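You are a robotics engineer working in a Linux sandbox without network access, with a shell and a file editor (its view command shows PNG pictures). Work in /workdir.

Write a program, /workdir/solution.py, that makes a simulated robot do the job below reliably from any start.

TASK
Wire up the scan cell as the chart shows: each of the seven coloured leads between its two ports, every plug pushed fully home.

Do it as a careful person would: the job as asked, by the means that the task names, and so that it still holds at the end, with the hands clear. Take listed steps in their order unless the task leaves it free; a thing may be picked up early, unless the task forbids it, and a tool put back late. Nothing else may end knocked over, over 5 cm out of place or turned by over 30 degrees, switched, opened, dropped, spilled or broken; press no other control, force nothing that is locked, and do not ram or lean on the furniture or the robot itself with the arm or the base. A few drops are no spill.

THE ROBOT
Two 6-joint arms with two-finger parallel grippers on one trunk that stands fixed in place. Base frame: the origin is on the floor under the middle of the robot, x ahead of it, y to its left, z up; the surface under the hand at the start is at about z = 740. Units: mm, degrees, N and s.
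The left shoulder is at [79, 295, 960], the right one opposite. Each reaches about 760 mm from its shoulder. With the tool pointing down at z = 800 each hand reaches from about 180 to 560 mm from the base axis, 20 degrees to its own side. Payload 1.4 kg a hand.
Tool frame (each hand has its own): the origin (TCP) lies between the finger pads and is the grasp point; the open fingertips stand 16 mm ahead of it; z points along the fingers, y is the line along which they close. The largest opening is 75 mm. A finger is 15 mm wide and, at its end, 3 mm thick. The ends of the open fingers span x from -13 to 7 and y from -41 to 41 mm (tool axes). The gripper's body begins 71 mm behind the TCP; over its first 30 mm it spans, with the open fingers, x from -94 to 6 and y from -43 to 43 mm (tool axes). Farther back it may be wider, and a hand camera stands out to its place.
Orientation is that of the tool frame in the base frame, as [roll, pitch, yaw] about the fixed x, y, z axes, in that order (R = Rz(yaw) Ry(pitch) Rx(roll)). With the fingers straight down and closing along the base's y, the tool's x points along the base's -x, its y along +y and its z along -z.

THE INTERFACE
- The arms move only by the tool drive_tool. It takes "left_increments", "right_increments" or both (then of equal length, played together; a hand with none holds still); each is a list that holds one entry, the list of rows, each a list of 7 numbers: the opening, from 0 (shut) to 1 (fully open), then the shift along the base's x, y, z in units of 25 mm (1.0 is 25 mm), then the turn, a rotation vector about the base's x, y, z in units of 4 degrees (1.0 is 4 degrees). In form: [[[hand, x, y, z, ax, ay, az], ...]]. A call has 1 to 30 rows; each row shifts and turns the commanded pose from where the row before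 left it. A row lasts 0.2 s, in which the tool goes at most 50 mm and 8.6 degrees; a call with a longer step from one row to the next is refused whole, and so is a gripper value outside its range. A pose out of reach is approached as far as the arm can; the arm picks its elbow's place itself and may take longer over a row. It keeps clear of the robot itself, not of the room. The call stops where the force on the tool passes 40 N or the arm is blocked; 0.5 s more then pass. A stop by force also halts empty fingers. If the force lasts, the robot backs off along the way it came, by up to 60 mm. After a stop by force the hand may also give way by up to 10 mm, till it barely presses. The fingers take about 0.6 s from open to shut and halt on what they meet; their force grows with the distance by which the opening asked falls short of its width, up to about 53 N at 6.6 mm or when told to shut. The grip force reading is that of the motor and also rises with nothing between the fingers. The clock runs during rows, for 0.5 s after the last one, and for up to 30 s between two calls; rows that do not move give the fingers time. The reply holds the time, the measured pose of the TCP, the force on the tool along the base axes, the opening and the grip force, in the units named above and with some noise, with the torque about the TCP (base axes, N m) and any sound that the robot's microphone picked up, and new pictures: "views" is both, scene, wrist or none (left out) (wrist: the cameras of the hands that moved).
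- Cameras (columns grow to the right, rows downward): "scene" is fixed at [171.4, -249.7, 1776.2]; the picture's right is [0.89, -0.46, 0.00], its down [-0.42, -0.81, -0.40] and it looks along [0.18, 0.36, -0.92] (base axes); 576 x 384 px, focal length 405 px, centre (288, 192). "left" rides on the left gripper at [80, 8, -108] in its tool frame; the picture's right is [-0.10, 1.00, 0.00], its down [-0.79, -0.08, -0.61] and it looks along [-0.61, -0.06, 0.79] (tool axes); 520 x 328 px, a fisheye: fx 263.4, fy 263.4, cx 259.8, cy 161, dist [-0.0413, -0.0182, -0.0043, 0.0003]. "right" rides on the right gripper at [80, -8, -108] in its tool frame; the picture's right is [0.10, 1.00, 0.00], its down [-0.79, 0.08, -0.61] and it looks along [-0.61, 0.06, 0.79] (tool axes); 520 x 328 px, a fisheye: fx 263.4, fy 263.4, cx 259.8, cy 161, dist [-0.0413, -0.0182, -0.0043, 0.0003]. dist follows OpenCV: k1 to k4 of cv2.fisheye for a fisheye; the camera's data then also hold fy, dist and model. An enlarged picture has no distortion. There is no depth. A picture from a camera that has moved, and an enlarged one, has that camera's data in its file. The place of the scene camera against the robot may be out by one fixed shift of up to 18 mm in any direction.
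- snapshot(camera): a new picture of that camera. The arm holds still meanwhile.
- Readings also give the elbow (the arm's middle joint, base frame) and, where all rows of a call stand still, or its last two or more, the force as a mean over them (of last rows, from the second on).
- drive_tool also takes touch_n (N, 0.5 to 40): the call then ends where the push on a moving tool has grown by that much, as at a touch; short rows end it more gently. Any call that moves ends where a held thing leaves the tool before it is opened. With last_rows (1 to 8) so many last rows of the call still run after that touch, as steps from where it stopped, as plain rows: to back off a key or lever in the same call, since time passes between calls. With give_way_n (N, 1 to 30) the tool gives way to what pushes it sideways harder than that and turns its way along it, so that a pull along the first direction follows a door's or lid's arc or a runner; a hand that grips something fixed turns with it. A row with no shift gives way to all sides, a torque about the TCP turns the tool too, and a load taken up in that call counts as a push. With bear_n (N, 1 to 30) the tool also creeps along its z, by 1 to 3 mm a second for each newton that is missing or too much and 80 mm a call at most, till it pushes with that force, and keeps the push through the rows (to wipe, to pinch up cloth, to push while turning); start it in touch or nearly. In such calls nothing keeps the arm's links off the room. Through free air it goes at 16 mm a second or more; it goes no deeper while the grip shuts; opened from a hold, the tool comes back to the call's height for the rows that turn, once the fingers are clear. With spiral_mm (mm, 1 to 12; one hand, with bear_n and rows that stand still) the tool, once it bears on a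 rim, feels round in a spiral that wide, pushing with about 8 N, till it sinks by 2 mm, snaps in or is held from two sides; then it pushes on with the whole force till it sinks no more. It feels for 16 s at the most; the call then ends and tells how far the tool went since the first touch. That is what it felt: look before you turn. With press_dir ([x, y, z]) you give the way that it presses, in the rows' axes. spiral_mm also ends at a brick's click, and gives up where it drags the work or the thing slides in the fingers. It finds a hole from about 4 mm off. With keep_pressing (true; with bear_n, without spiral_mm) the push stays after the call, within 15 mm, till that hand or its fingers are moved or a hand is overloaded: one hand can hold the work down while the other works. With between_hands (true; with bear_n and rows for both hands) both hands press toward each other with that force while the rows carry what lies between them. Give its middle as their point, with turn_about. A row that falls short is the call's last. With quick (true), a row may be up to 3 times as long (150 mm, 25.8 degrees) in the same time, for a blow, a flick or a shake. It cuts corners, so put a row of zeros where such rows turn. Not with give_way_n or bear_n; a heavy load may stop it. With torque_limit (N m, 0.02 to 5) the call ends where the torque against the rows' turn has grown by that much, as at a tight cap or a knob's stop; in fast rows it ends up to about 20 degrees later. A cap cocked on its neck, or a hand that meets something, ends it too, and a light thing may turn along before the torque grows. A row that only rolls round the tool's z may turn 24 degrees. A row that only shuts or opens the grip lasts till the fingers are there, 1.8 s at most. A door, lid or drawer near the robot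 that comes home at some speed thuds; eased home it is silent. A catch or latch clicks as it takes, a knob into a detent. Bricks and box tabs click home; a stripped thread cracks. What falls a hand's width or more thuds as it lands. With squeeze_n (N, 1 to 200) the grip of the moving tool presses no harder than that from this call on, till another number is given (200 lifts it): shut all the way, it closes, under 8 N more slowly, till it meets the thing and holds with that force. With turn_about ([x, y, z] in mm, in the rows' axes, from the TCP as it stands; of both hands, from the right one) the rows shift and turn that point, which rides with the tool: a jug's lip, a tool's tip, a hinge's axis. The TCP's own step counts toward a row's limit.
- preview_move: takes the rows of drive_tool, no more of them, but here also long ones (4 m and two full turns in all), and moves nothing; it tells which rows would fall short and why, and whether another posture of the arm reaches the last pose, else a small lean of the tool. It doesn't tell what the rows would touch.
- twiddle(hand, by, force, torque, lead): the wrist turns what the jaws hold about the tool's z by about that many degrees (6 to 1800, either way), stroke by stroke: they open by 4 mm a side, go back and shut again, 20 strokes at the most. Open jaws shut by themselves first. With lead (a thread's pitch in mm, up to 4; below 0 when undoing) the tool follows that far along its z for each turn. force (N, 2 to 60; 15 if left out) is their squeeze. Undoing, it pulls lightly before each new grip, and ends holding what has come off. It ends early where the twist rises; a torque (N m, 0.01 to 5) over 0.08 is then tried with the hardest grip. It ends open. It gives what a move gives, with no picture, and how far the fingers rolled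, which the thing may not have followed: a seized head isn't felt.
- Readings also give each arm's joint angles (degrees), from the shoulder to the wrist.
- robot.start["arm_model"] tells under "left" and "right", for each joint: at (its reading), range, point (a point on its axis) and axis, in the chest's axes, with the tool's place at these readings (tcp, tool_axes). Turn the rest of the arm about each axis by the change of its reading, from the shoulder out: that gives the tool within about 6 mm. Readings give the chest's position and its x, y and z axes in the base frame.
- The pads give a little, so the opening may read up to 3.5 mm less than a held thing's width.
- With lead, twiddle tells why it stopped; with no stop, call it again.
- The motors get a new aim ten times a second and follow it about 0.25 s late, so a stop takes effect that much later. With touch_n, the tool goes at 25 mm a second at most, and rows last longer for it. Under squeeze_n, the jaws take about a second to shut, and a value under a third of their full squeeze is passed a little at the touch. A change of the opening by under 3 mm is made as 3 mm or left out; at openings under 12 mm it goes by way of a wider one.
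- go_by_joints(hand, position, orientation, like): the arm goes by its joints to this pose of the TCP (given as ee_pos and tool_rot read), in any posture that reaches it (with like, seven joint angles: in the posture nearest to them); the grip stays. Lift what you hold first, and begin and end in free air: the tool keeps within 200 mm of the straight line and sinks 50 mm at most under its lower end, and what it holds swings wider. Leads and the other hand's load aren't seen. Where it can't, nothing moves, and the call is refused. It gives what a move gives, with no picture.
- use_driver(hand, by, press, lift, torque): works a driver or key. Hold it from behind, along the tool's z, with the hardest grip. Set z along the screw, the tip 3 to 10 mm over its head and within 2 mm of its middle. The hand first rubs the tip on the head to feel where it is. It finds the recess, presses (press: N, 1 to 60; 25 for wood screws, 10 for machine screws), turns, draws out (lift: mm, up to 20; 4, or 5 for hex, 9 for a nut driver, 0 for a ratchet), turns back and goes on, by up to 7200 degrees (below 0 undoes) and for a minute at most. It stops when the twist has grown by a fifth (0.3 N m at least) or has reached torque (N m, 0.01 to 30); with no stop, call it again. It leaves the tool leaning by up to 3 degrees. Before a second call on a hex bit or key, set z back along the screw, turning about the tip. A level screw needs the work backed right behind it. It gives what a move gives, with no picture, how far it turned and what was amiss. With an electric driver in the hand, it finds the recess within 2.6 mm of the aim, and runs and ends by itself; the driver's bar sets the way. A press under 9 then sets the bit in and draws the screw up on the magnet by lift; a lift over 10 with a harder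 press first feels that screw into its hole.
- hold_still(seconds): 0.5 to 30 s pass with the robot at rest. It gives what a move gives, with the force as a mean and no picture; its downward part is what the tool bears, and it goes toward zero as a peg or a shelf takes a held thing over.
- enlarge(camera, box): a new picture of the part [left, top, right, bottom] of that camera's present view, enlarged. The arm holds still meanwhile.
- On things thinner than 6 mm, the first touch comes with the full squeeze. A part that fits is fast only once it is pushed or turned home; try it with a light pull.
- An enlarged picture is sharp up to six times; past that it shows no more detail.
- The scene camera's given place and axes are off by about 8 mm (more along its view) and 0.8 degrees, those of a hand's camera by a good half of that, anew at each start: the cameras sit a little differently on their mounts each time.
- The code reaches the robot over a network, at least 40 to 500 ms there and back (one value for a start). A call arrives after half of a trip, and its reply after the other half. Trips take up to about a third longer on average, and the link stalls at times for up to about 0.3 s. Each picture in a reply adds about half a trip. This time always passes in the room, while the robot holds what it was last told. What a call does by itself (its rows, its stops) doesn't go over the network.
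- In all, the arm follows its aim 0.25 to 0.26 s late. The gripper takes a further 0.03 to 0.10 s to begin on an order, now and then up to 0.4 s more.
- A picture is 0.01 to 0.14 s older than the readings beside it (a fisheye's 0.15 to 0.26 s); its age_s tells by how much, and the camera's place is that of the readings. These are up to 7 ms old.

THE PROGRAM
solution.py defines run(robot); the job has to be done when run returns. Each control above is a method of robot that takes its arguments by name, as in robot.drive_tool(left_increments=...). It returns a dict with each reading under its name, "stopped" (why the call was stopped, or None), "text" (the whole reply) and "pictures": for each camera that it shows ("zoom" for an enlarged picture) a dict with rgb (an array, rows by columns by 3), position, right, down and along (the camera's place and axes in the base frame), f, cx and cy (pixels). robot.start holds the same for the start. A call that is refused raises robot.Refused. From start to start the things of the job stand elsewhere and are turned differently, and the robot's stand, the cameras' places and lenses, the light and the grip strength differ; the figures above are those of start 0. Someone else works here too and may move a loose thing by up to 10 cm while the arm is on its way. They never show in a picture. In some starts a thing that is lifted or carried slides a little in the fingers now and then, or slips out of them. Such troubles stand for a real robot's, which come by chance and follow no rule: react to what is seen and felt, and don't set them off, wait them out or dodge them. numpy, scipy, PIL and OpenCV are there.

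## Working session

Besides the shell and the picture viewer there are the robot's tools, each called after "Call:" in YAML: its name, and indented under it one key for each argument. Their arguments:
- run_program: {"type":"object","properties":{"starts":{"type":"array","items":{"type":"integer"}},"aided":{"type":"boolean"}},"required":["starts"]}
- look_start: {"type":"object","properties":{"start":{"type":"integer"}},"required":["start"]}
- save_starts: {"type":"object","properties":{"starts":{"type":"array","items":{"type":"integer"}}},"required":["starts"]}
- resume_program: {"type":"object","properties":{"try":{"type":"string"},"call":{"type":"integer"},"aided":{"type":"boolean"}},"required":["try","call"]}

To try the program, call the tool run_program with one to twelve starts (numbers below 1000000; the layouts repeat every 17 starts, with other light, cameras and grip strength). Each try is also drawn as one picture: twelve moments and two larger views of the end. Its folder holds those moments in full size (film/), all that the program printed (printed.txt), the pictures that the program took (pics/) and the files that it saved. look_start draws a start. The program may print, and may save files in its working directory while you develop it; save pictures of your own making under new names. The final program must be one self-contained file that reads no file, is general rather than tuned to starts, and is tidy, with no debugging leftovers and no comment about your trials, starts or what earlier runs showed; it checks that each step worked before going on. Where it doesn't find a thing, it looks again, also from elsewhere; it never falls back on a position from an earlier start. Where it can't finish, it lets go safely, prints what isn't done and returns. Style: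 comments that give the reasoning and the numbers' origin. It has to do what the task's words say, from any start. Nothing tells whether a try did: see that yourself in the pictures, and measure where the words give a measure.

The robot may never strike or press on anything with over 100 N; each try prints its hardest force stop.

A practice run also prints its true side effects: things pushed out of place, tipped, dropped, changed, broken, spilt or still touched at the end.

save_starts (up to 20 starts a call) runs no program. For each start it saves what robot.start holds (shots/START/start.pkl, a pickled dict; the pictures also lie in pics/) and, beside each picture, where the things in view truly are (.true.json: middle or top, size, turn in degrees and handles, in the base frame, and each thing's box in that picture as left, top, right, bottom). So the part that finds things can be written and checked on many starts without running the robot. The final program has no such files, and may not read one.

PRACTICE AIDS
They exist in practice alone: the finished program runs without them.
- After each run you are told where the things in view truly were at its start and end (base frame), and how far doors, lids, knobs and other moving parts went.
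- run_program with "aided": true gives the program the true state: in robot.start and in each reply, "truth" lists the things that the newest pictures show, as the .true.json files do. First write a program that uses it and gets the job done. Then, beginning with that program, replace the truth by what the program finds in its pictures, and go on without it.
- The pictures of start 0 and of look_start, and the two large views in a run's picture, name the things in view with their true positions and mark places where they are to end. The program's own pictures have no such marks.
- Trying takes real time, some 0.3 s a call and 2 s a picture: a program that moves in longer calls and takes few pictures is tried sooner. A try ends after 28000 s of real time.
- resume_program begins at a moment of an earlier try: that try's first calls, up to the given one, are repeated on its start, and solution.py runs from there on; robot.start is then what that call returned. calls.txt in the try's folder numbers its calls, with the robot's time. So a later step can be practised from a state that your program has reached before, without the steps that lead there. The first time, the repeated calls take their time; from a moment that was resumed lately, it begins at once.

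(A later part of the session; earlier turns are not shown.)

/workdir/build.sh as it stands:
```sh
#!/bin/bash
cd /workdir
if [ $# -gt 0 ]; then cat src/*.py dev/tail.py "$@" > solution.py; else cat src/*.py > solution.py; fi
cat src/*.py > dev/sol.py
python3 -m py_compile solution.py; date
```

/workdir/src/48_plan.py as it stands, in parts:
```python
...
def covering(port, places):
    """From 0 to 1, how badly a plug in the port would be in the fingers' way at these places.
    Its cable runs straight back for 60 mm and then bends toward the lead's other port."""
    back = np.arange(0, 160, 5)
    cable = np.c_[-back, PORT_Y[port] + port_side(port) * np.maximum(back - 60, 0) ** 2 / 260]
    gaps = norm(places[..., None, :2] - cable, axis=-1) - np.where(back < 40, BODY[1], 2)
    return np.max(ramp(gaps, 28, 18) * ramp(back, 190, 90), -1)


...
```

```bash
cd /workdir && cat src/40_arm.py; grep -n "def covering" -A10 old/src_v4/*.py; cat dev/tail.py dev/b2.sh dev/ed.py
```

```text
# --------------------------------------------------------------------- arms

FIRM, GENTLE = 200, 10   # squeezes: no limit, and one that leaves a cable round


class Arm:
    """One arm with its camera, and a Kalman filter for the errors of its readings."""

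    JOINTS = [0, 1, 3, 4, 5, 6]   # the third of the seven readings is a dummy
    # Parts of the filter's state, and how far off each may be at first.
    STAND, ZERO, SAG, HAND, MOUNT, PLAY = (slice(i, i + 6) for i in range(0, 36, 6))
    DOUBT = np.array([30, 100, 3, 0.2, 0.2, 1.5,        # the cell against the robot
                      2, 2, 2, 2, 2, 2,                 # the joints' zeros
                      0.1, 1, 1, 1, 1, 0.5,             # their sag under the hand's weight
                      2, 2, 2, 0.3, 0.3, 0.3,           # the fingers against the wrist
                      4, 4, 4, 0.5, 0.5, 0.5,           # the camera against the fingers
                      0.2, 0.15, 0.15, 0.3, 0.3, 0.3])  # the joints' play
    # N m per radian, from pushing on a device. The wrist is very soft.
    STIFFNESS = np.array([350, 400, 300, 12, 12, 10])
    # The row is first sought straight ahead, at the far end of the arms' reach.
    BASE = shift(-560, 0, -740)

    def __init__(self, robot, side):
        self.robot, self.side = robot, side
        self.sign = 1 if side == "left" else -1
        self.model = {key: np.array(value, float)
                      for key, value in robot.start["arm_model"][side].items()}
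        self.chest = pose(np.transpose(robot.start["chest axes"]), robot.start["chest position"])
        # Keep off the joints' ends, and off the stretched elbow, where fine moves go astray.
        self.limits = self.model["range"][self.JOINTS] + (4, -4)
        self.limits[2, 0] = 42
        self.state, self.spread = np.zeros(36), np.diag(self.DOUBT ** 2)
        self.angles = np.array(robot.start[side + "_joint angles"])[self.JOINTS]
        self.snaps = 0
        self.note(robot.start)
        self.nominal_mount = inv(self.read) @ self.given_camera(robot.start["pictures"][side])
        # aim is where the readings are to go; command adds the strain of a push to it.
        self.aim = self.command = self.read
        self.opening, self.squeeze, self.push = FULL_OPENING, FIRM, 0.0

    @staticmethod
    def given_camera(picture):
        axes = np.c_[picture["right"], picture["down"], picture["along"]]
        return pose(Rotation.from_matrix(axes).as_matrix(), picture["position"])

    def kinematics(self, angles):
        """The joints' points and axes and the tool's pose, in the base frame."""
        T, points, axes = self.chest, [], []
        for i, angle in zip(self.JOINTS, angles):
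            point, axis = self.model["point"][i], self.model["axis"][i]
            points.append(apply(T, point))
            axes.append(T[:3, :3] @ axis)
            T = T @ hinge(point, axis, angle - self.model["at"][i])
        tool = T @ pose(self.model["tool_axes"].T, self.model["tcp"])
        return np.array(points), np.array(axes), tool

    def listen(self, reply):
        """A plug snaps as it goes home."""
        for line in reply["text"].splitlines():
            if line.startswith("heard"):
                self.snaps += line.count("snap")

    def note(self, reply):
        """Take in a reply's readings."""
        def get(name):
            return np.array(reply[f"{self.side}_{name}"], float)

        self.read = pose(Rotation.from_euler("xyz", get("tool_rot"), degrees=True).as_matrix(),
                         get("ee_pos"))
        self.width, self.force = float(get("gripper_width")), get("contact_force")
        self.listen(reply)
        angles = get("joint angles")[self.JOINTS]
        # What was known of the joints' play fades as they move.
        travel = np.abs(angles - self.angles)
        kept = np.ones(36)
        kept[self.PLAY] = np.exp(-0.02 - (travel + travel.mean()) / 10)
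        self.state = self.state * kept
        self.spread = (self.spread * np.outer(kept, kept)
                       + np.diag((1 - kept ** 2) * self.DOUBT ** 2))
        self.angles = angles
        self.points, self.axes, _ = self.kinematics(angles)

    def bent(self, T, angles):
        """What becomes of the tool's pose T when the joints turn on by these angles."""
        for i in reversed(range(6)):
            T = hinge(self.points[i], self.axes[i], angles[i]) @ T
        return T

    def joint_errors(self, state, points, axes, tool):
        lever = np.cross(apply(tool, (0, 0, -110)) - points, (0, 0, -1))   # of the hand's weight
        load = np.sum(axes * lever, 1) / (300, 300, 300, 100, 100, 100)
        return state[self.ZERO] + state[self.SAG] * load + state[self.PLAY]

    def tool(self, state=None):
        """Where the tool truly is."""
        state = self.state if state is None else state
        T = self.bent(self.read, self.joint_errors(state, self.points, self.axes, self.read))
        return twist(state[self.STAND]) @ self.BASE @ T @ twist(state[self.HAND])

    def tip(self):
        return apply(self.tool(), TIP)

    def middle(self):
        """The y of the robot's middle."""
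        return self.state[self.STAND][1]

    def mount(self, state=None):
        return self.nominal_mount @ twist((self.state if state is None else state)[self.MOUNT])

    def camera(self, state=None):
        return self.tool(state) @ self.mount(state)

    def solve(self, goal):
        """The reading with which the tool is at goal, or as near as it gets, and whether
        it gets there."""
        goal = (inv(twist(self.state[self.STAND]) @ self.BASE) @ goal
                @ inv(twist(self.state[self.HAND])))
        # The arms stand on a platform that ends at x = 165, z = 850. Keep the camera and the
        # gripper 15 mm farther off it than where the robot refuses to go.
        camera = (goal @ self.nominal_mount)[:3, 3]
        cramped = max(0, 235 - goal[0, 3], np.interp(camera[2], (900, 940), (205, 165)) - camera[0])
        goal = shift(cramped) @ goal
        angles = np.array([0.0, 40, 90, 20, 90, 0])   # elbow up, hand down
        for _ in range(20):
            points, axes, tool = self.kinematics(angles)
            miss = between(tool, goal) * (1, 1, 1, 3, 3, 3)   # a degree counts as 3 mm
            if norm(miss) < 0.02:
                break
            slope = np.c_[np.radians(np.cross(axes, tool[:3, 3] - points)), 3 * axes]
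            for _ in range(2):   # the second time without the joints that would pass their ends
                step = np.linalg.solve(slope @ slope.T + 0.02 * np.eye(6), slope @ miss)
                slope[np.clip(angles + step, *self.limits.T) == angles] = 0
            angles = np.clip(angles + step * min(1, 35 / np.abs(step).max()), *self.limits.T)
        errors = self.joint_errors(self.state, points, axes, tool)
        return self.kinematics(angles - errors)[2], norm(miss) + cramped < 1

    def reaches(self, *goals):
        return all(self.solve(goal)[1] for goal in goals)

    # ---- looking

    def look(self, box):
        """A picture, enlarged from box."""
        reply = self.robot.enlarge(camera=self.side, box=list(box))
        self.listen(reply)
        picture = reply["pictures"]["zoom"]
        self.read = self.given_camera(picture) @ inv(self.nominal_mount)   # the arm creeps
        return View(picture, self.camera(), self.mount(), self.width)

    def learn(self, view, image, shape, camera, guesses, reach):
        """Correct the state by a fixed shape in a picture; camera(state) is the camera's
        pose in that shape's frame. Tells whether the shape was found."""
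        expected = camera(self.state)
        slope = np.array([untwist(inv(expected) @ camera(self.state + step)) / 0.01
                          for step in 0.01 * np.eye(36)]).T
        prior = slope @ self.spread @ slope.T + variances(0.2, 0.2, 0.2, 0.05, 0.05, 0.05)

        def place(offset):
            return inv(expected @ twist(offset))

        draws = np.random.default_rng(0).multivariate_normal(np.zeros(6), prior, guesses)
        found = view.search(image, shape, [place(x) for x in [np.zeros(6), *draws]], reach, 2)
        fit = max((refine([(view, image, place, (6, 4, 3, 2, 2, 1.5))], shape, prior,
                          untwist(inv(T @ expected)))
                   for T in [inv(expected), *found[:1 + guesses // 20]]), key=lambda f: f.match)
        if fit.match < 0.4 or fit.seen < 80:
            return False
        gain = self.spread @ slope.T @ inv(prior)
        self.state = self.state + gain @ fit.offset
        self.spread = self.spread - gain @ (prior - fit.spread) @ gain.T
        self.spread = (self.spread + self.spread.T) / 2
        view.camera = self.camera()
        return True

    def sight_row(self, view, guesses=0, reach=25):
        """Take a bearing on the devices. In red, both blue and black ones are dark."""
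        return self.learn(view, view.tone[..., 0].copy(), row_shape, self.camera, guesses, reach)

    def sight_fingers(self):
        """Find out how the camera sits, from the fully open fingers."""
        view = self.look((150, 100, 370, 220))
        view.free[3:-3, 3:-3] = 1
        return self.learn(view, view.tone.mean(2), open_fingers_shape, self.mount, 40, 60)

    # ---- moving

    def send(self, stages, step, rest):
        """Go through stages of aim and push, by up to step mm a row, and then rest for some
        rows. Tells whether nothing stopped the arm."""
        rows = []
        for aim, push in stages:
            way = between(self.aim, aim)
            count = int(max(norm(way[:3]) / step, norm(way[3:]) / 7)
                        + abs(push - self.push) / 6) + 1
            for part in np.arange(1, count + 1) / count:
                command = self.strained(moved(self.aim, way * part),
                                        self.push + (push - self.push) * part)
                rows.append(between(self.command, command) / (25, 25, 25, 4, 4, 4))
                self.command = command
            self.aim, self.push = aim, push
        rows = [[self.opening / FULL_OPENING, *map(float, row)]
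                for row in rows + [np.zeros(6)] * rest]
        for first in range(0, len(rows), 30):
            if not self.drive(rows[first:first + 30]):
                self.aim = self.command = self.read   # as the robot has it now
                self.push = 0.0
                return False
        return True

    def drive(self, rows):
        """Tells whether all the rows were carried out."""
        try:
            reply = self.robot.drive_tool(**{self.side + "_increments": [rows]},
                                          squeeze_n=self.squeeze)
        except self.robot.Refused:
            return False
        self.note(reply)
        return not reply["stopped"] and "would meet" not in reply["text"]

    def strained(self, aim, push):
        """The command with which the tool stays at aim while it pushes straight at the
        devices: each joint is sent on by as much as it will give way. Just commanding a
        place beyond would tilt the hand by 14 degrees at 25 N and jam the plug."""
        levers = np.cross(apply(aim, TIP) - self.points, (0.001, 0, 0))
        return self.bent(aim, np.degrees(push * np.sum(self.axes * levers, 1) / self.STIFFNESS))

    def move(self, *goals, step=40, rest=0):
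        """Take the tool through these poses. The way is reckoned from where it is, not from
        where it was sent: friction leaves it some millimetres off its command."""
        reading, within_reach = self.solve(self.tool())
        self.aim = self.command = reading if within_reach else self.read
        return self.send([(self.solve(goal)[0], 0.0) for goal in goals], step, rest)

    def run_up(self, goal, point):
        """Poses that lead to goal, with a point of the tool on a straight line along x.
        After a small correction the joints stick or jump, and the tool ends 2 mm off. On
        this way each joint turns by more than its play and then slows down, always alike,
        so that the tool comes back to within 0.5 mm."""
        point = apply(goal, point)
        hinges = apply(self.BASE, self.points) + self.state[:3]
        slope = np.radians(np.cross(self.axes, point - hinges)).T
        back = np.array([-8, 0, 2])
        wrist = max(((-3, 2.5, 2), (-3, -2.5, -2)), key=lambda turns: abs(
            np.linalg.solve(slope[:, :3], back - slope[:, 3:] @ turns)[0]))
        away = np.r_[back, wrist @ self.axes[3:]]
        return [shift(*point) @ twist(part * away) @ shift(*-point) @ goal
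                for part in (1, 1, 0.6, 0.3, 0.15, 0.07, 0)]

    def grip(self, opening, squeeze=FIRM):
        self.opening, self.squeeze = opening, squeeze
        self.send([], 1, 2)
old/src_v4/48_plan.py:45:def covering(port, places):
old/src_v4/48_plan.py-46-    """From 0 to 1, how badly a plug in the port would be in the fingers' way at these places.
old/src_v4/48_plan.py-47-    Its cable runs straight back for 60 mm and then bends toward the lead's other port."""
old/src_v4/48_plan.py-48-    side = np.sign(sum(PORT_Y[p] - PORT_Y[port] for p in LEADS[PORT_COLOUR[port]].ports))
old/src_v4/48_plan.py-49-    back = np.arange(0, 160, 5)
old/src_v4/48_plan.py-50-    cable = np.c_[-back, PORT_Y[port] + side * np.maximum(back - 60, 0) ** 2 / 260]
old/src_v4/48_plan.py-51-    gaps = norm(places[..., None, :2] - cable, axis=-1) - np.where(back < 40, BODY[1], 2)
old/src_v4/48_plan.py-52-    return np.max(ramp(gaps, 28, 18) * ramp(back, 190, 90), -1)
old/src_v4/48_plan.py-53-
old/src_v4/48_plan.py-54-
old/src_v4/48_plan.py-55-def enclosing(colour, places):

# ======== dev tail
import pickle as _pk, time as _time, traceback as _tb
cv2.setNumThreads(1)
_F=open('out.txt','w'); _N=[0]
def log(*a):
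    with np.printoptions(precision=1,suppress=True,linewidth=200,floatmode='fixed'):
        _F.write('%d '%_N[0]+' '.join('%.2f'%x if isinstance(x,(float,np.floating)) else str(x) for x in a)+'\n'); _F.flush()
_LF=open('log.pkl','wb')
def _small(r):
    r=dict(r); r['pictures']={k:{kk:vv for kk,vv in v.items() if kk!='rgb'} for k,v in (r.get('pictures') or {}).items()}; return r
class _Rec:
    def __init__(s,r): s._r=r; s.start=r.start; s.Refused=r.Refused; _pk.dump(('start',{},_small(r.start)),_LF)
    def __getattr__(s,n):
        def f(**kw):
            r=getattr(s._r,n)(**kw); _N[0]+=1; _pk.dump((n,kw,_small(r)),_LF); _LF.flush()
            ex=[l for l in r['text'].split('\n') if not l.startswith(('left_','right_','left j','right j','chest','time_s','taken','stops so far')) and 'times; it' not in l]
            if ex: log('   !',' | '.join(ex)[:230])
            return r
        return f
_refine=refine; _FITS=[]
def refine(*a):
    f=_refine(*a); _FITS.append(f); return f
_learn=Arm.learn
def _l(self,view,image,shape,*a):
    t0=self.tool(); m0=self.mount(); _FITS.clear(); ok=_learn(self,view,image,shape,*a); f=max(_FITS,key=lambda f:f.match)
    if shape is row_shape: log('     row',self.side,ok,f.match,f.seen,'tip moved',self.tip()-apply(t0,TIP),untwist(self.tool()@inv(t0))[3:])
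    else: log('   fingers',self.side,ok,f.match,f.seen,self.state[self.MOUNT])
    _pk.dump(('cal',view.n,dict(side=self.side,camera=view.camera,mount=self.mount(),width=self.width,ok=ok,row=shape is row_shape,angles=self.angles,read=self.read,tool=self.tool(),state=self.state,fit=tuple(f))),_LF)
    return ok
Arm.learn=_l
_look=Arm.look
def _lk(self,box):
    v=_look(self,box); v.n=_N[0]
    _pk.dump(('look',_N[0],dict(side=self.side,camera=v.camera,mount=self.mount(),width=self.width)),_LF); return v
Arm.look=_lk
_fp=fit_held
def fit_held(view,colour,expected,roll):
    p=_fp(view,colour,expected,roll)
    _pk.dump(('plug',view.n,dict(colour=colour,guesses=[expected],T=p.pose@roll,match=p.score,camera=view.camera,aloft=True)),_LF)
    return p
def _wrap(cls,name,after):
    old=getattr(cls,name)
    def new(self,*a,**k):
        r=old(self,*a,**k); after(self,r,*a,**k); return r
    setattr(cls,name,new)
def _sv(j,r,arms,*a):
    log('SURVEY',len(j.seated),' '.join('%s(%.0f,%.0f,%.0f;%.0f)'%(p.colour[:3],*p.pose[:2,3],heading(p.pose),10*p.score) for p in j.loose))
    _pk.dump(('note',_N[0],dict(seated=set(j.seated),loose=[tuple(p) for p in j.loose],views=[v.n for v in j.views],states=[(a.state,a.spread) for a in arms])),_LF)
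_wrap(Table,'survey',_sv)
_wrap(Job,'inspect',lambda j,r,arm,plug,*a: r and _pk.dump(('plug',j.table.views[-1].n,dict(colour=r.colour,guesses=[plug.pose],T=r.pose,match=r.score,camera=j.table.views[-1].camera)),_LF))
_wrap(Job,'pick',lambda j,r,arm,*a: log('   pick',r,arm.width))
_JOB=[]
_wrap(Job,'__init__',lambda j,r,*a: _JOB.append(j))
_wrap(Arm,'send',lambda a,r,*x: _pk.dump(('note',_N[0],dict(side=a.side,tool=a.tool(),held=_JOB[0].held)),_LF))
_run=run
def run(robot):
    try: _run(_Rec(robot))
    except Exception: log(_tb.format_exc()); print('CRASH')
    log('cpu',_time.process_time())
#!/bin/bash
# shortest log: b2.sh RUN [first step] [last step]
python3 - "$@" <<'P'
import re,sys
k=-1; out=''; a=int(sys.argv[2]) if len(sys.argv)>2 else 0; b=int(sys.argv[3]) if len(sys.argv)>3 else 999
for l in open('/workdir/runs/%s/out.txt'%sys.argv[1]):
    w=l.split()
    if len(w)<2: continue
    if w[1]=='SURVEY':
        k+=1
        if a<=k<=b: out+='\n%d@%s s%s+%d'%(k,w[0],w[2],len(w)-3)
        continue
    if not a<=k<=b or w[1] in('row','plug','fingers','leg','fix','entry','depth','dry','pushed','gentle','captive','order','verify','shot') or w[1]=='snag' and float(w[3])<.05: continue
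    if w[1] in('held','inspect') and float(w[2])>.5 and (w[1]!='held' or max(abs(float(x)) for x in re.findall(r'-?\d+\.\d+',l))<5) or w[1:3]==['pick','True'] and 14.5<float(w[3])<15.2 or w[1]=='hold' and float(w[4])<3: continue
    t=' '.join(w[1:])
    if w[1]=='!':
        t=' '.join(re.findall(r'pop|thud|force on|blocked|out of reach|left the|no longer|\d+ N',t)) if re.search('snap|pop|thud|force|blocked|reach',t) else t
        if not t: continue
        t='!'+t
    if w[1]=='SEATED': t='OK'
    if w[1]=='DIRECT': t='D '+w[2][0]
    if w[1] in('CHOSE','CLEAR'):
        v=[float(x) for x in re.findall(r'-?\d+\.\d+',t)]; t='%s%s %.0f,%.0f,%.0f %s'%('CLEAR '*(w[1]=='CLEAR'),w[2][:3],v[0],v[1],v[5],''.join(x[:1] for x in re.findall(r'[A-Z]+',t)[1:]))
    else: t=re.sub(r'(\d\d|[\[ -]\d)\.\d\b',r'\1',t).replace('[ ','[')
    out+=' | '+t[:100]
print(out)
P
def sub(f,a,b):
    f='/workdir/'+f; s=open(f).read(); assert s.count(a)==1,(f,a,s.count(a)); open(f,'w').write(s.replace(a,b))
def span(f,a,b,new):
    f='/workdir/'+f; s=open(f).read(); assert s.count(a)==1,(f,a,s.count(a)); i=s.index(a); j=s.index(b,i); open(f,'w').write(s[:i]+new+s[j:])
```

```bash
cd /workdir && sed -i 's/PORT_Y\[port\] + port_side(port) \* np.maximum(back - 60/PORT_Y[port] - port_side(port) * np.maximum(back - 60/' src/48_plan.py && grep -n "back - 60" src/48_plan.py && bash build.sh dev/none.py
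```

```text
49:    cable = np.c_[-back, PORT_Y[port] - port_side(port) * np.maximum(back - 60, 0) ** 2 / 260]
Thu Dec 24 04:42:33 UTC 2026
```

Call:
run_program:
  starts: [3,6,12,7,9,14,11]
  aided: true

```text
start 3: the program ran to its end; ended at 1639 s after 789 calls; force stops 1, the hardest at 47 N; side effects: none; picture: runs/018_start3/film.png
truly, at the start (base frame, mm): blue lead middle [374.0, 143.0, 743.0]; blue plug middle [471.0, 233.0, 746.0], turned -56.0 degrees; blue plug middle [494.0, 198.0, 746.0], turned -57.0 degrees; yellow lead middle [356.0, -42.0, 743.0]; yellow plug middle [478.0, -101.0, 746.0], turned -126.0 degrees; yellow plug middle [449.0, -132.0, 746.0], turned -119.0 degrees; green lead middle [317.0, 315.0, 743.0]; green plug middle [448.0, 338.0, 746.0], turned -89.0 degrees; green plug middle [449.0, 296.0, 746.0], turned -89.0 degrees; orange lead middle [301.0, 84.0, 744.0]; orange plug middle [428.0, 111.0, 747.0], turned -88.0 degrees; orange plug middle [434.0, 69.0, 746.0], turned -88.0 degrees; purple lead middle [294.0, -296.0, 743.0]; purple plug middle [424.0, -333.0, 746.0], turned -110.0 degrees; purple plug middle [397.0, -363.0, 746.0], turned -108.0 degrees; red lead middle [342.0, -17.0, 745.0]
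truly, at the end (base frame, mm): blue lead middle [429.0, 267.0, 755.0]; blue plug middle [545.0, 376.0, 772.0], turned -90.0 degrees; blue plug middle [545.0, 145.0, 772.0], turned -90.0 degrees; yellow lead middle [446.0, 191.0, 813.0]; yellow plug middle [544.0, 105.0, 772.0], turned -90.0 degrees; yellow plug middle [542.0, 334.0, 772.0], turned -90.0 degrees; green lead middle [292.0, 365.0, 743.0]; green plug middle [422.0, 419.0, 746.0], turned -76.0 degrees; green plug middle [422.0, 321.0, 746.0], turned -93.0 degrees; orange lead middle [427.0, -82.0, 768.0]; orange plug middle [544.0, 25.0, 772.0], turned -90.0 degrees; orange plug middle [543.0, -145.0, 772.0], turned -90.0 degrees; purple lead middle [470.0, -219.0, 755.0]; purple plug middle [494.0, -51.0, 751.0], turned -176.0 degrees; purple plug middle [461.0, -217.0, 748.0], turned 84.0 degrees; red lead middle [458.0, -201.0, 762.0]
Not done: no green plug in LIGHT GATE OUT
Not done: no green plug in SCAN CONTROLLER GATE
Not done: no purple plug in SCAN CONTROLLER STAGE
Not done: no purple plug in ROTARY STAGE USB
Not done: no black plug in POWER SUPPLY B

start 6: the program ran to its end; ended at 1231 s after 705 calls; force stops 0; side effects: none; picture: runs/018_start6/film.png
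truly, at the start (base frame, mm): blue lead middle [371.0, 262.0, 744.0]; blue plug middle [497.0, 263.0, 746.0], turned -101.0 degrees; blue plug middle [502.0, 223.0, 746.0], turned -99.0 degrees; yellow lead middle [298.0, -38.0, 743.0]; yellow plug middle [430.0, -28.0, 746.0], turned -95.0 degrees; yellow plug middle [426.0, -70.0, 746.0], turned -95.0 degrees; green lead middle [321.0, 314.0, 744.0]; green plug middle [442.0, 375.0, 746.0], turned -72.0 degrees; green plug middle [449.0, 335.0, 746.0], turned -71.0 degrees; orange lead middle [382.0, 98.0, 743.0]; orange plug middle [498.0, 161.0, 746.0], turned -71.0 degrees; orange plug middle [512.0, 122.0, 746.0], turned -71.0 degrees; purple lead middle [340.0, -391.0, 743.0]; purple plug middle [434.0, -301.0, 746.0], turned -56.0 degrees; purple plug middle [458.0, -336.0, 746.0], turned -56.0 degrees; red lead middle [378.0, -21.0, 744.0]
truly, at the end (base frame, mm): blue lead middle [430.0, 309.0, 752.0]; blue plug middle [545.0, 426.0, 772.0], turned -89.0 degrees; blue plug middle [544.0, 195.0, 772.0], turned -90.0 degrees; yellow lead middle [446.0, 267.0, 758.0]; yellow plug middle [545.0, 155.0, 772.0], turned -90.0 degrees; yellow plug middle [545.0, 384.0, 772.0], turned -89.0 degrees; green lead middle [434.0, 197.0, 753.0]; green plug middle [545.0, 290.0, 772.0], turned -90.0 degrees; green plug middle [545.0, 115.0, 772.0], turned -90.0 degrees; orange lead middle [422.0, -11.0, 753.0]; orange plug middle [545.0, 75.0, 772.0], turned -90.0 degrees; orange plug middle [545.0, -95.0, 772.0], turned -90.0 degrees; purple lead middle [453.0, -68.0, 758.0]; purple plug middle [542.0, 35.0, 772.0], turned -90.0 degrees; purple plug middle [542.0, -179.0, 772.0], turned -90.0 degrees; red lead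 middle [448.0, -142.0, 760.0]

start 12: the program ran to its end; ended at 911 s after 456 calls; force stops 0; side effects: none; picture: runs/018_start12/film.png
truly, at the start (base frame, mm): blue lead middle [300.0, 189.0, 743.0]; blue plug middle [431.0, 172.0, 746.0], turned -106.0 degrees; blue plug middle [419.0, 132.0, 746.0], turned -106.0 degrees; yellow lead middle [315.0, -116.0, 744.0]; yellow plug middle [436.0, -161.0, 746.0], turned -118.0 degrees; yellow plug middle [422.0, -197.0, 746.0], turned -122.0 degrees; green lead middle [368.0, 257.0, 743.0]; green plug middle [494.0, 299.0, 746.0], turned -81.0 degrees; green plug middle [501.0, 258.0, 746.0], turned -81.0 degrees; orange lead middle [304.0, 13.0, 743.0]; orange plug middle [418.0, 79.0, 746.0], turned -67.0 degrees; orange plug middle [434.0, 40.0, 746.0], turned -70.0 degrees; purple lead middle [307.0, -397.0, 743.0]; purple plug middle [437.0, -392.0, 746.0], turned -97.0 degrees; purple plug middle [432.0, -434.0, 746.0], turned -97.0 degrees; red lead middle [319.0, -53.0, 743.0]
truly, at the end (base frame, mm): blue lead middle [430.0, 211.0, 752.0]; blue plug middle [545.0, 326.0, 772.0], turned -90.0 degrees; blue plug middle [544.0, 95.0, 772.0], turned -90.0 degrees; yellow lead middle [428.0, 170.0, 754.0]; yellow plug middle [545.0, 284.0, 772.0], turned -90.0 degrees; yellow plug middle [545.0, 55.0, 772.0], turned -90.0 degrees; green lead middle [435.0, 103.0, 754.0]; green plug middle [545.0, 15.0, 772.0], turned -90.0 degrees; green plug middle [545.0, 190.0, 772.0], turned -90.0 degrees; orange lead middle [422.0, -107.0, 754.0]; orange plug middle [545.0, -25.0, 772.0], turned -90.0 degrees; orange plug middle [545.0, -195.0, 772.0], turned -90.0 degrees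; purple lead middle [450.0, -171.0, 758.0]; purple plug middle [542.0, -65.0, 772.0], turned -92.0 degrees; purple plug middle [542.0, -279.0, 772.0], turned -90.0 degrees; red lead middle [478.0, -258.0, 755.0]

start 7: the program ran to its end; ended at 981 s after 541 calls; force stops 0; side effects: none; picture: runs/018_start7/film.png
truly, at the start (base frame, mm): blue lead middle [276.0, 101.0, 744.0]; blue plug middle [385.0, 176.0, 746.0], turned -62.0 degrees; blue plug middle [403.0, 138.0, 747.0], turned -65.0 degrees; yellow lead middle [336.0, -67.0, 745.0]; yellow plug middle [458.0, -119.0, 746.0], turned -122.0 degrees; yellow plug middle [435.0, -155.0, 746.0], turned -118.0 degrees; green lead middle [390.0, 212.0, 743.0]; green plug middle [499.0, 179.0, 746.0], turned -89.0 degrees; green plug middle [500.0, 137.0, 746.0], turned -89.0 degrees; orange lead middle [378.0, 85.0, 743.0]; orange plug middle [511.0, 83.0, 746.0], turned -100.0 degrees; orange plug middle [502.0, 42.0, 746.0], turned -100.0 degrees; purple lead middle [350.0, -353.0, 743.0]; purple plug middle [477.0, -378.0, 746.0], turned -110.0 degrees; purple plug middle [463.0, -417.0, 746.0], turned -110.0 degrees; red lead middle [376.0, -42.0, 745.0]
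truly, at the end (base frame, mm): blue lead middle [428.0, 213.0, 755.0]; blue plug middle [543.0, 324.0, 772.0], turned -86.0 degrees; blue plug middle [544.0, 96.0, 772.0], turned -93.0 degrees; yellow lead middle [437.0, 157.0, 760.0]; yellow plug middle [545.0, 55.0, 772.0], turned -90.0 degrees; yellow plug middle [545.0, 284.0, 772.0], turned -89.0 degrees; green lead middle [435.0, 97.0, 754.0]; green plug middle [545.0, 15.0, 772.0], turned -90.0 degrees; green plug middle [545.0, 190.0, 772.0], turned -90.0 degrees; orange lead middle [421.0, -111.0, 754.0]; orange plug middle [545.0, -25.0, 772.0], turned -90.0 degrees; orange plug middle [545.0, -195.0, 772.0], turned -90.0 degrees; purple lead middle [428.0, -171.0, 752.0]; purple plug middle [542.0, -65.0, 772.0], turned -90.0 degrees; purple plug middle [542.0, -279.0, 772.0], turned -90.0 degrees; red lead middle [440.0, -253.0, 756.0]

start 9: the program ran to its end; ended at 1313 s after 707 calls; force stops 0; side effects: none; picture: runs/018_start9/film.png
truly, at the start (base frame, mm): blue lead middle [331.0, 305.0, 743.0]; blue plug middle [446.0, 370.0, 746.0], turned -69.0 degrees; blue plug middle [460.0, 331.0, 746.0], turned -69.0 degrees; yellow lead middle [379.0, -94.0, 746.0]; yellow plug middle [486.0, -22.0, 746.0], turned -63.0 degrees; yellow plug middle [506.0, -60.0, 746.0], turned -63.0 degrees; green lead middle [376.0, 479.0, 743.0]; green plug middle [508.0, 493.0, 746.0], turned -93.0 degrees; green plug middle [506.0, 451.0, 746.0], turned -93.0 degrees; orange lead middle [326.0, 202.0, 744.0]; orange plug middle [442.0, 264.0, 746.0], turned -72.0 degrees; orange plug middle [456.0, 225.0, 746.0], turned -69.0 degrees; purple lead middle [313.0, -228.0, 743.0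]; purple plug middle [440.0, -202.0, 746.0], turned -88.0 degrees; purple plug middle [442.0, -244.0, 746.0], turned -88.0 degrees; red lead middle [313.0, 213.0, 745.0]
truly, at the end (base frame, mm): blue lead middle [431.0, 362.0, 751.0]; blue plug middle [544.0, 476.0, 772.0], turned -90.0 degrees; blue plug middle [544.0, 245.0, 772.0], turned -90.0 degrees; yellow lead middle [427.0, 324.0, 756.0]; yellow plug middle [544.0, 434.0, 772.0], turned -90.0 degrees; yellow plug middle [545.0, 205.0, 772.0], turned -90.0 degrees; green lead middle [435.0, 252.0, 754.0]; green plug middle [545.0, 165.0, 772.0], turned -90.0 degrees; green plug middle [545.0, 340.0, 772.0], turned -90.0 degrees; orange lead middle [504.0, 38.0, 773.0]; orange plug middle [545.0, -45.0, 771.0], turned 90.0 degrees; orange plug middle [545.0, 125.0, 772.0], turned 66.0 degrees; purple lead middle [428.0, -29.0, 751.0]; purple plug middle [542.0, 84.0, 771.0], turned -87.0 degrees; purple plug middle [542.0, -129.0, 772.0], turned -90.0 degrees; red lead middle [440.0, -94.0, 758.0]

start 14: the program ran to its end; ended at 978 s after 544 calls; force stops 0; side effects: none; picture: runs/018_start14/film.png
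truly, at the start (base frame, mm): blue lead middle [365.0, 224.0, 743.0]; blue plug middle [486.0, 170.0, 746.0], turned -123.0 degrees; blue plug middle [463.0, 135.0, 746.0], turned -123.0 degrees; yellow lead middle [275.0, -112.0, 743.0]; yellow plug middle [407.0, -116.0, 746.0], turned -101.0 degrees; yellow plug middle [399.0, -157.0, 746.0], turned -101.0 degrees; green lead middle [340.0, 312.0, 743.0]; green plug middle [469.0, 281.0, 746.0], turned -113.0 degrees; green plug middle [452.0, 242.0, 746.0], turned -113.0 degrees; orange lead middle [379.0, 20.0, 743.0]; orange plug middle [496.0, 82.0, 746.0], turned -71.0 degrees; orange plug middle [510.0, 42.0, 746.0], turned -71.0 degrees; purple lead middle [280.0, -312.0, 743.0]; purple plug middle [406.0, -341.0, 746.0], turned -112.0 degrees; purple plug middle [391.0, -380.0, 746.0], turned -112.0 degrees; red lead middle [382.0, -111.0, 743.0]
truly, at the end (base frame, mm): blue lead middle [430.0, 211.0, 752.0]; blue plug middle [545.0, 326.0, 772.0], turned -90.0 degrees; blue plug middle [545.0, 95.0, 772.0], turned -90.0 degrees; yellow lead middle [428.0, 170.0, 754.0]; yellow plug middle [545.0, 284.0, 772.0], turned -90.0 degrees; yellow plug middle [545.0, 55.0, 772.0], turned -90.0 degrees; green lead middle [435.0, 102.0, 754.0]; green plug middle [545.0, 15.0, 772.0], turned -90.0 degrees; green plug middle [545.0, 190.0, 772.0], turned -90.0 degrees; orange lead middle [422.0, -112.0, 753.0]; orange plug middle [545.0, -25.0, 772.0], turned -90.0 degrees; orange plug middle [545.0, -195.0, 772.0], turned -90.0 degrees; purple lead middle [431.0, -164.0, 765.0]; purple plug middle [542.0, -65.0, 772.0], turned -90.0 degrees; purple plug middle [542.0, -279.0, 772.0], turned 90.0 degrees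; red lead middle [442.0, -252.0, 752.0]

start 11: the program ran to its end; ended at 978 s after 528 calls; force stops 0; side effects: none; picture: runs/018_start11/film.png
truly, at the start (base frame, mm): blue lead middle [363.0, 45.0, 745.0]; blue plug middle [469.0, 121.0, 746.0], turned -67.0 degrees; blue plug middle [490.0, 84.0, 747.0], turned -64.0 degrees; yellow lead middle [291.0, -219.0, 743.0]; yellow plug middle [411.0, -162.0, 746.0], turned -74.0 degrees; yellow plug middle [423.0, -202.0, 746.0], turned -74.0 degrees; green lead middle [371.0, 216.0, 743.0]; green plug middle [501.0, 242.0, 746.0], turned -88.0 degrees; green plug middle [503.0, 200.0, 746.0], turned -88.0 degrees; orange lead middle [365.0, 46.0, 744.0]; orange plug middle [491.0, 8.0, 746.0], turned -114.0 degrees; orange plug middle [474.0, -30.0, 746.0], turned -115.0 degrees; purple lead middle [331.0, -330.0, 744.0]; purple plug middle [445.0, -391.0, 746.0], turned -128.0 degrees; purple plug middle [419.0, -425.0, 746.0], turned -127.0 degrees; red lead middle [392.0, -130.0, 743.0]
truly, at the end (base frame, mm): blue lead middle [430.0, 153.0, 758.0]; blue plug middle [544.0, 275.0, 773.0], turned -88.0 degrees; blue plug middle [544.0, 45.0, 772.0], turned -90.0 degrees; yellow lead middle [430.0, 117.0, 752.0]; yellow plug middle [545.0, 234.0, 772.0], turned -90.0 degrees; yellow plug middle [545.0, 5.0, 772.0], turned -90.0 degrees; green lead middle [435.0, 53.0, 755.0]; green plug middle [545.0, -35.0, 772.0], turned -90.0 degrees; green plug middle [545.0, 140.0, 772.0], turned -90.0 degrees; orange lead middle [421.0, -165.0, 756.0]; orange plug middle [545.0, -75.0, 772.0], turned -90.0 degrees; orange plug middle [545.0, -245.0, 772.0], turned -90.0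 degrees; purple lead middle [428.0, -221.0, 750.0]; purple plug middle [542.0, -115.0, 772.0], turned -90.0 degrees; purple plug middle [542.0, -329.0, 772.0], turned -90.0 degrees; red lead middle [462.0, -299.0, 766.0]
```

```bash
cd /workdir; cp -r src old/src_v5; bash dev/b2.sh 018_start3
```

```text
0@16 s0+14 | CLEAR gre -112,293,1  | to [-130 380 22]
1@35 s0+14 | CLEAR gre -111,250,1  | to [-150 310 17]
2@54 s0+14 | blu -88,187,34 LSD | D l | OK
3@78 s1+13 | blu -108,166,-36 SCD | D l | OK
4@101 s2+12 | yel -82,-145,-36 SCS | D l | OK
5@124 s3+11 | yel -146,-147,-61 LSS | D l | !blocked | OK
6@146 s4+10 | pur -133,-378,-19 SCS | D r | OK
7@168 s5+9 | pur -245,-331,-91 RSU | D r | held 1.16 [-1 -0 -5 -0 -0 0] 1.00 | !blocked | OK
8@190 s6+8 | CLEAR bla -113,-259,-51  | to [-170 -370 -25] | hold 26 28 8.00 0.00 0 14 | pick False 25.50
9@208 s6+8 | CLEAR bla -97,-218,-20  | to [-170 -400 -25] | hold 28 0 4.64 0.00 0 28
10@226 s6+8 | red -74,-8,-39 SCP | RELAY left 32 0 [-190 -120 0] | hold 26 28 8.01 0.00 0 14
11@249 s6+8 | red -208,-116,-41 PSA | D r | LIFT [-153 83 4] [-130 -154] -1.00 | !thud thud thud | OK
12@277 s7+7 | red -171,-229,-12 SCP | D r | hold 32 0 3.34 0.37 0 32 | OK
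13@301 s8+6 | ora -118,45,2 SLI | D r | hold 28 0 5.81 1.10 0 28 | OK
14@323 s9+5 | ora -149,37,62 SCL | D l | !blocked | OK
15@346 s10+4 | bla -99,-226,56 RSP | D r | pick True 11.90 | LIFT [-153 -210 4] [-130 -426] 1.00 | !pop | !blocked | OK
16@374 s10+4 | red -190,-202,-67 PSA | D r | hold 28 0 5.11 0.57 0 28 | pick False 27.60
17@388 s10+4 | red -188,-212,-82 PSA | RELAY left 32 0 [-170 -200 0] | hold 28 -8 6.75 1.82 0 28
18@410 s10+4 | red -184,-215,-75 PSA | D r | hold 32 -24 5.69 2.82 0 32 | !pop | held 1.13 [5 -0 4 -0 -20 0] 1.00 | !blocked | !blocked | MISSED | !blocked | !blocked | MISSED | !blocked | !blocked | OK
19@455 s10+4 | pur -46,-166,174 SCS | RELAY right 32 180 [-90 -220 100]
20@464 s10+4 | pur -44,-166,-6 SCS | D r | hold 28 0 5.93 0.00 0 28 | OK
21@489 s11+3 | RESTART | bla -15,-316,0 RSP | D r | hold 32 -24 5.37 0.00 0 32 | !pop | pick True 11.90 | LIFT [-200 -196 4] [-130 -426] 1.00 | OK
22@520 s11+3 | bla -159,-207,27 PSB | D r | hold 28 -24 9.63 3.10 0 28 | pick False 28.30
23@535 s11+2
24@545 s11+3 | bla -3,-646,-19 PSB | TOW r 85.33 [-31 -636 12] [-90 90 0]
25@558 s11+3 | bla -19,106,177 PSB
26@562 s11+3 | bla -182,-238,-74 PSB | D r | inspect 0.13 [-0 -2 6 0 0 14] | TOW r 10.59 [-190 -204 14] [105 0 0]
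27@577 s11+3 | RESTART | bla -15,-316,0 RSP | D r | hold 32 -24 5.37 0.00 0 32 | !pop | pick True 11.90 | LIFT [-155 -217 4] [-130 -426] 1.00 | !blocked | OK
28@608 s11+3 | bla -157,-208,33 PSB | D r | hold 32 -24 12.19 9.33 0 32 | pick False 31.80
29@623 s11+3 | bla -150,-191,29 PSB | D r | hold 32 32 9.84 6.17 0 32 | pick True 11.90 | !pop pop force on 47 N
30@642 s9+5 | bla -108,-241,127 PSB | RELAY right 10 0 [-110 -230 0] | inspect 0.08 [8 0 6 -0 0 -175] | TOW r 10.40 [-85 -270 0] [-30 30 0] | !pop
31@656 s8+6 | bla -135,-212,170 PSB | RELAY right 32 180 [-130 -210 100] | snag 0.90 0.08 | pick True 12.20 | !out of reach
32@676 s8+5
33@686 s8+6 | red -98,-113,129 SCP | RELAY right 10 0 [-130 -110 0] | pick True 11.90
34@705 s8+6 | red -129,-105,26 SCP | D r | hold 26 28 8.00 0.00 0 14 | pick True 11.90 | OK
35@732 s9+5 | RESTART | bla -15,-316,0 RSP | D r | hold 32 -24 5.37 0.00 0 32 | !pop | pick True 11.90 | LIFT [-156 -181 4] [-130 -426] 1.00 | OK
36@761 s9+5 | bla -84,-380,-145 PSB | RELAY right 32 180 [-90 -430 -100] | pick True 11.90
37@780 s9+5 | bla -78,-390,-116 PSB | RELAY right 10 0 [-90 -430 0] | hold 28 0 6.61 0.26 0 28 | TOW r 6.93 [-60 -363 2] [0 -105 0] | !out of reach | !out of reach | !out of reach | cpu 223.17
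```

```bash
cd /workdir/dev && python3 top.py 4 0.42 018_start3:0-23
```

```text
(no output)
```

View /workdir/tmp/a.png

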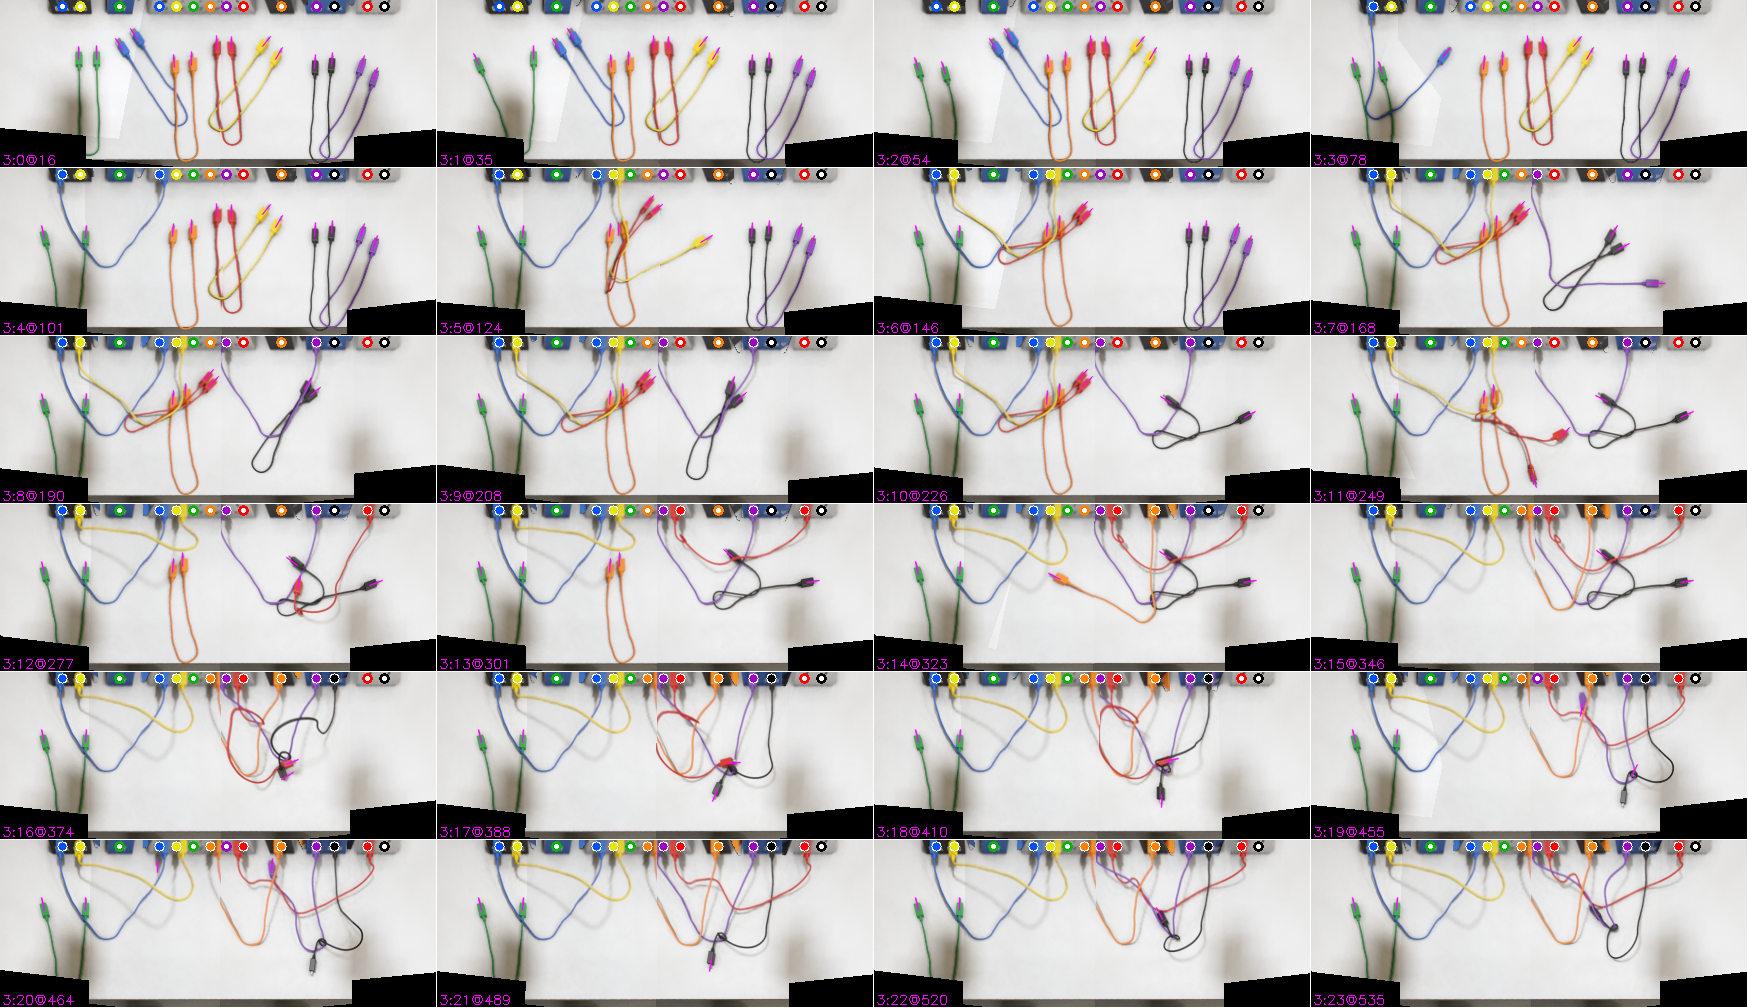

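```bash
cd /workdir; for s in 6 9; do bash dev/b2.sh 018_start$s; done; cd dev; python3 top.py 4 0.42 018_start3:24-37 018_start9:24-33
```

```text
0@16 s0+14 | CLEAR gre -118,279,17  | to [-170 370 25]
1@35 s0+14 | CLEAR gre -110,239,20  | to [-150 310 25]
2@54 s0+14 | blu -68,172,-18 LSD | D l | snag 0.85 0.12 | pick False 25.70
3@73 s0+14 | blu -98,184,-17 LSD | D l | TOW l 0.43 [-132 195 0] [-30 45 0]
4@88 s0+14 | blu -126,232,-13 LSD | D l | snag 0.76 0.15 | pick False 25.70
5@107 s0+14 | blu -157,244,-6 LSD | D l | TOW l 16.99 [-233 246 2] [-45 -15 0]
6@123 s0+14 | CLEAR ora -47,26,20  | to [-90 -20 11]
7@142 s0+14 | CLEAR ora -62,66,18  | to [-90 30 10]
8@161 s0+14 | CLEAR blu -197,235,-1  | to [-150 320 16] | hold 28 16 15.16 0.64 0 28 | TOW l 32.46 [-263 232 2] [-30 -30 0]
9@177 s0+14 | CLEAR blu -185,159,5  | to [-170 40 -21]
10@195 s0+14 | yel -130,-123,-5 SCS | D l | OK
11@218 s1+13 | yel -121,-162,-52 LSS | D l | OK
12@242 s2+12 | red -82,-68,-61 PSA | RELAY left 32 0 [-90 -100 0] | hold 26 28 8.00 0.00 0 14 | pick True 15.20
13@264 s2+12 | red -88,-105,-54 PSA | RELAY left 32 0 [-90 -140 0]
14@283 s2+12 | red -96,-135,-61 PSA | D r | LIFT [-162 63 4] [-130 -134] -1.00 | !blocked | OK
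15@309 s3+11 | red -168,-171,49 SCP | D r | pick True 12.10 | OK
16@330 s4+10 | ora -79,22,8 SLI | RELAY left 32 0 [-150 -20 0] | hold 26 -24 8.28 0.28 0 14
17@353 s4+10 | ora -147,-22,-2 SLI | D r | !blocked | OK
18@374 s5+9 | ora -157,3,60 SCL | D l | OK
19@396 s6+8 | CLEAR bla -157,-248,26  | to [-150 -310 11] | pick False 32.40
20@409 s6+8 | CLEAR bla -154,-250,24  | to [-150 -310 9] | snag 0.30 0.31 | pick False 25.70
21@427 s6+8 | CLEAR bla -153,-250,24  | to [-150 -310 10] | hold 32 8 3.77 0.00 0 32 | TOW r 2.52 [-186 -265 0] [0 -60 0]
22@441 s6+8 | CLEAR bla -164,-202,29  | to [-170 -260 16] | hold 26 32 7.48 1.88 0 26 | snag 0.30 0.38 | pick False 25.70
23@461 s6+8 | pur -123,-396,34 SCS | D r | TOW r 1.20 [-161 -422 0] [-60 -30 0]
24@474 s6+8 | pur -101,-432,39 RSU | D r | OK
25@498 s7+7 | pur -186,-388,-96 SCS | D r | OK
26@522 s8+6 | bla -145,-308,12 PSB | D r | !blocked | OK
27@544 s9+5 | bla -159,-208,47 RSP | D r | hold 32 16 4.57 0.00 0 32 | !blocked | OK
28@568 s10+4 | CLEAR gre -193,239,21  | to [-170 290 25]
29@588 s10+4 | blu -177,59,-17 SCD | D l | OK
30@611 s11+3 | blu -162,250,51 LSD | D l | OK
31@633 s12+2 | gre -220,320,67 LGO | D l | held 1.11 [2 -0 -2 0 -5 -1] 1.00 | !blocked | OK
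32@658 s13+1 | gre -93,299,59 SCG | D l | hold 26 -24 4.86 0.06 0 26 | OK
33@685 s14+0 | cpu 141.48

0@16 s0+14 | CLEAR gre -52,348,-3  | to [-90 460 25]
1@35 s0+14 | CLEAR gre -54,306,-3  | to [-90 400 22]
2@54 s0+14 | CLEAR ora -103,79,21  | to [-170 -80 -25]
3@73 s0+14 | CLEAR ora -169,-83,-37  | to [-130 0 -14] | hold 32 0 5.12 0.13 0 32
4@93 s0+14 | CLEAR ora -118,118,19  | to [-110 50 2]
5@112 s0+14 | blu -113,225,20 LSD | D l | OK
6@136 s1+13 | blu -113,194,-37 SCD | D l | snag 0.74 0.12 | pick False 25.80
7@155 s1+13 | blu -132,204,-52 SCD | D l | TOW l 1.46 [-158 237 0] [30 45 0]
8@170 s1+13 | blu -87,244,-33 SCD | D l | snag 0.82 0.16 | !blocked | OK
9@194 s2+12 | yel -74,-169,28 LSS | D l | LIFT [-178 -209 4] [-145 109] 1.00 | OK
10@222 s3+11 | yel -164,158,-52 SCS | D l | pick False 31.90
11@236 s3+11 | yel -166,156,-54 SCS | D l | OK
12@258 s4+10 | CLEAR bla -176,-248,-21  | to [-170 -300 -25]
13@275 s4+10 | CLEAR bla -161,-209,-21  | to [-170 -240 -25]
14@292 s4+10 | pur -117,-348,2 SCS | RELAY right 32 0 [-130 -210 0]
15@309 s4+10 | pur -127,-207,8 SCS | D l | OK
16@332 s5+9 | pur -157,-337,-54 RSU | D r | snag 0.73 0.22 | pick False 25.80
17@348 s5+9 | pur -133,-364,-68 RSU | D r | TOW r 1.72 [-154 -321 7] [60 90 0]
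18@361 s5+9 | pur -71,-274,-60 RSU | D r | OK
19@384 s6+8 | bla -164,-292,-21 PSB | D r | !blocked | OK
20@404 s7+7 | RESTART | bla -15,-436,0 PSB | D r | !pop | LIFT [-125 -245 4] [-130 -326] -1.00 | !blocked | OK
21@429 s7+7 | bla -131,-328,45 RSP | D r | !blocked | OK
22@450 s8+6 | red -184,-64,-38 PSA | D r | hold 26 -24 8.05 0.05 0 14 | ASIDE [-30 90 0] 0.00
23@477 s8+6 | red -136,-306,-21 PSA | D r | !blocked | OK
24@497 s9+5 | red -92,-72,44 SCP | D l | hold 26 28 8.00 0.00 0 14 | OK
25@527 s10+4 | ora -202,-53,102 SCL | RELAY right 32 0 [-190 -250 0] | hold 26 28 8.00 0.00 0 14
26@549 s10+4 | ora -157,-143,104 SCL | RELAY right 32 0 [-190 -120 0] | pick True 12.20
27@566 s10+4 | ora -186,-119,23 SCL | D l | pick True 12.20 | OK
28@589 s11+3 | ora -228,-100,-121 SLI | D l | MISSED | !blocked | OK
29@620 s12+2 | gre -87,402,17 LGO | D l | !blocked | !blocked | OK
30@643 s13+1 | gre -145,419,60 SCG | D l | pick False 31.90
31@657 s13+1 | gre -145,419,60 SCG | D l | !blocked | MISSED | held 0.97 [8 0 -4 -0 -5 0] 1.00 | OK
32@687 s14+0 | cpu 138.84
```

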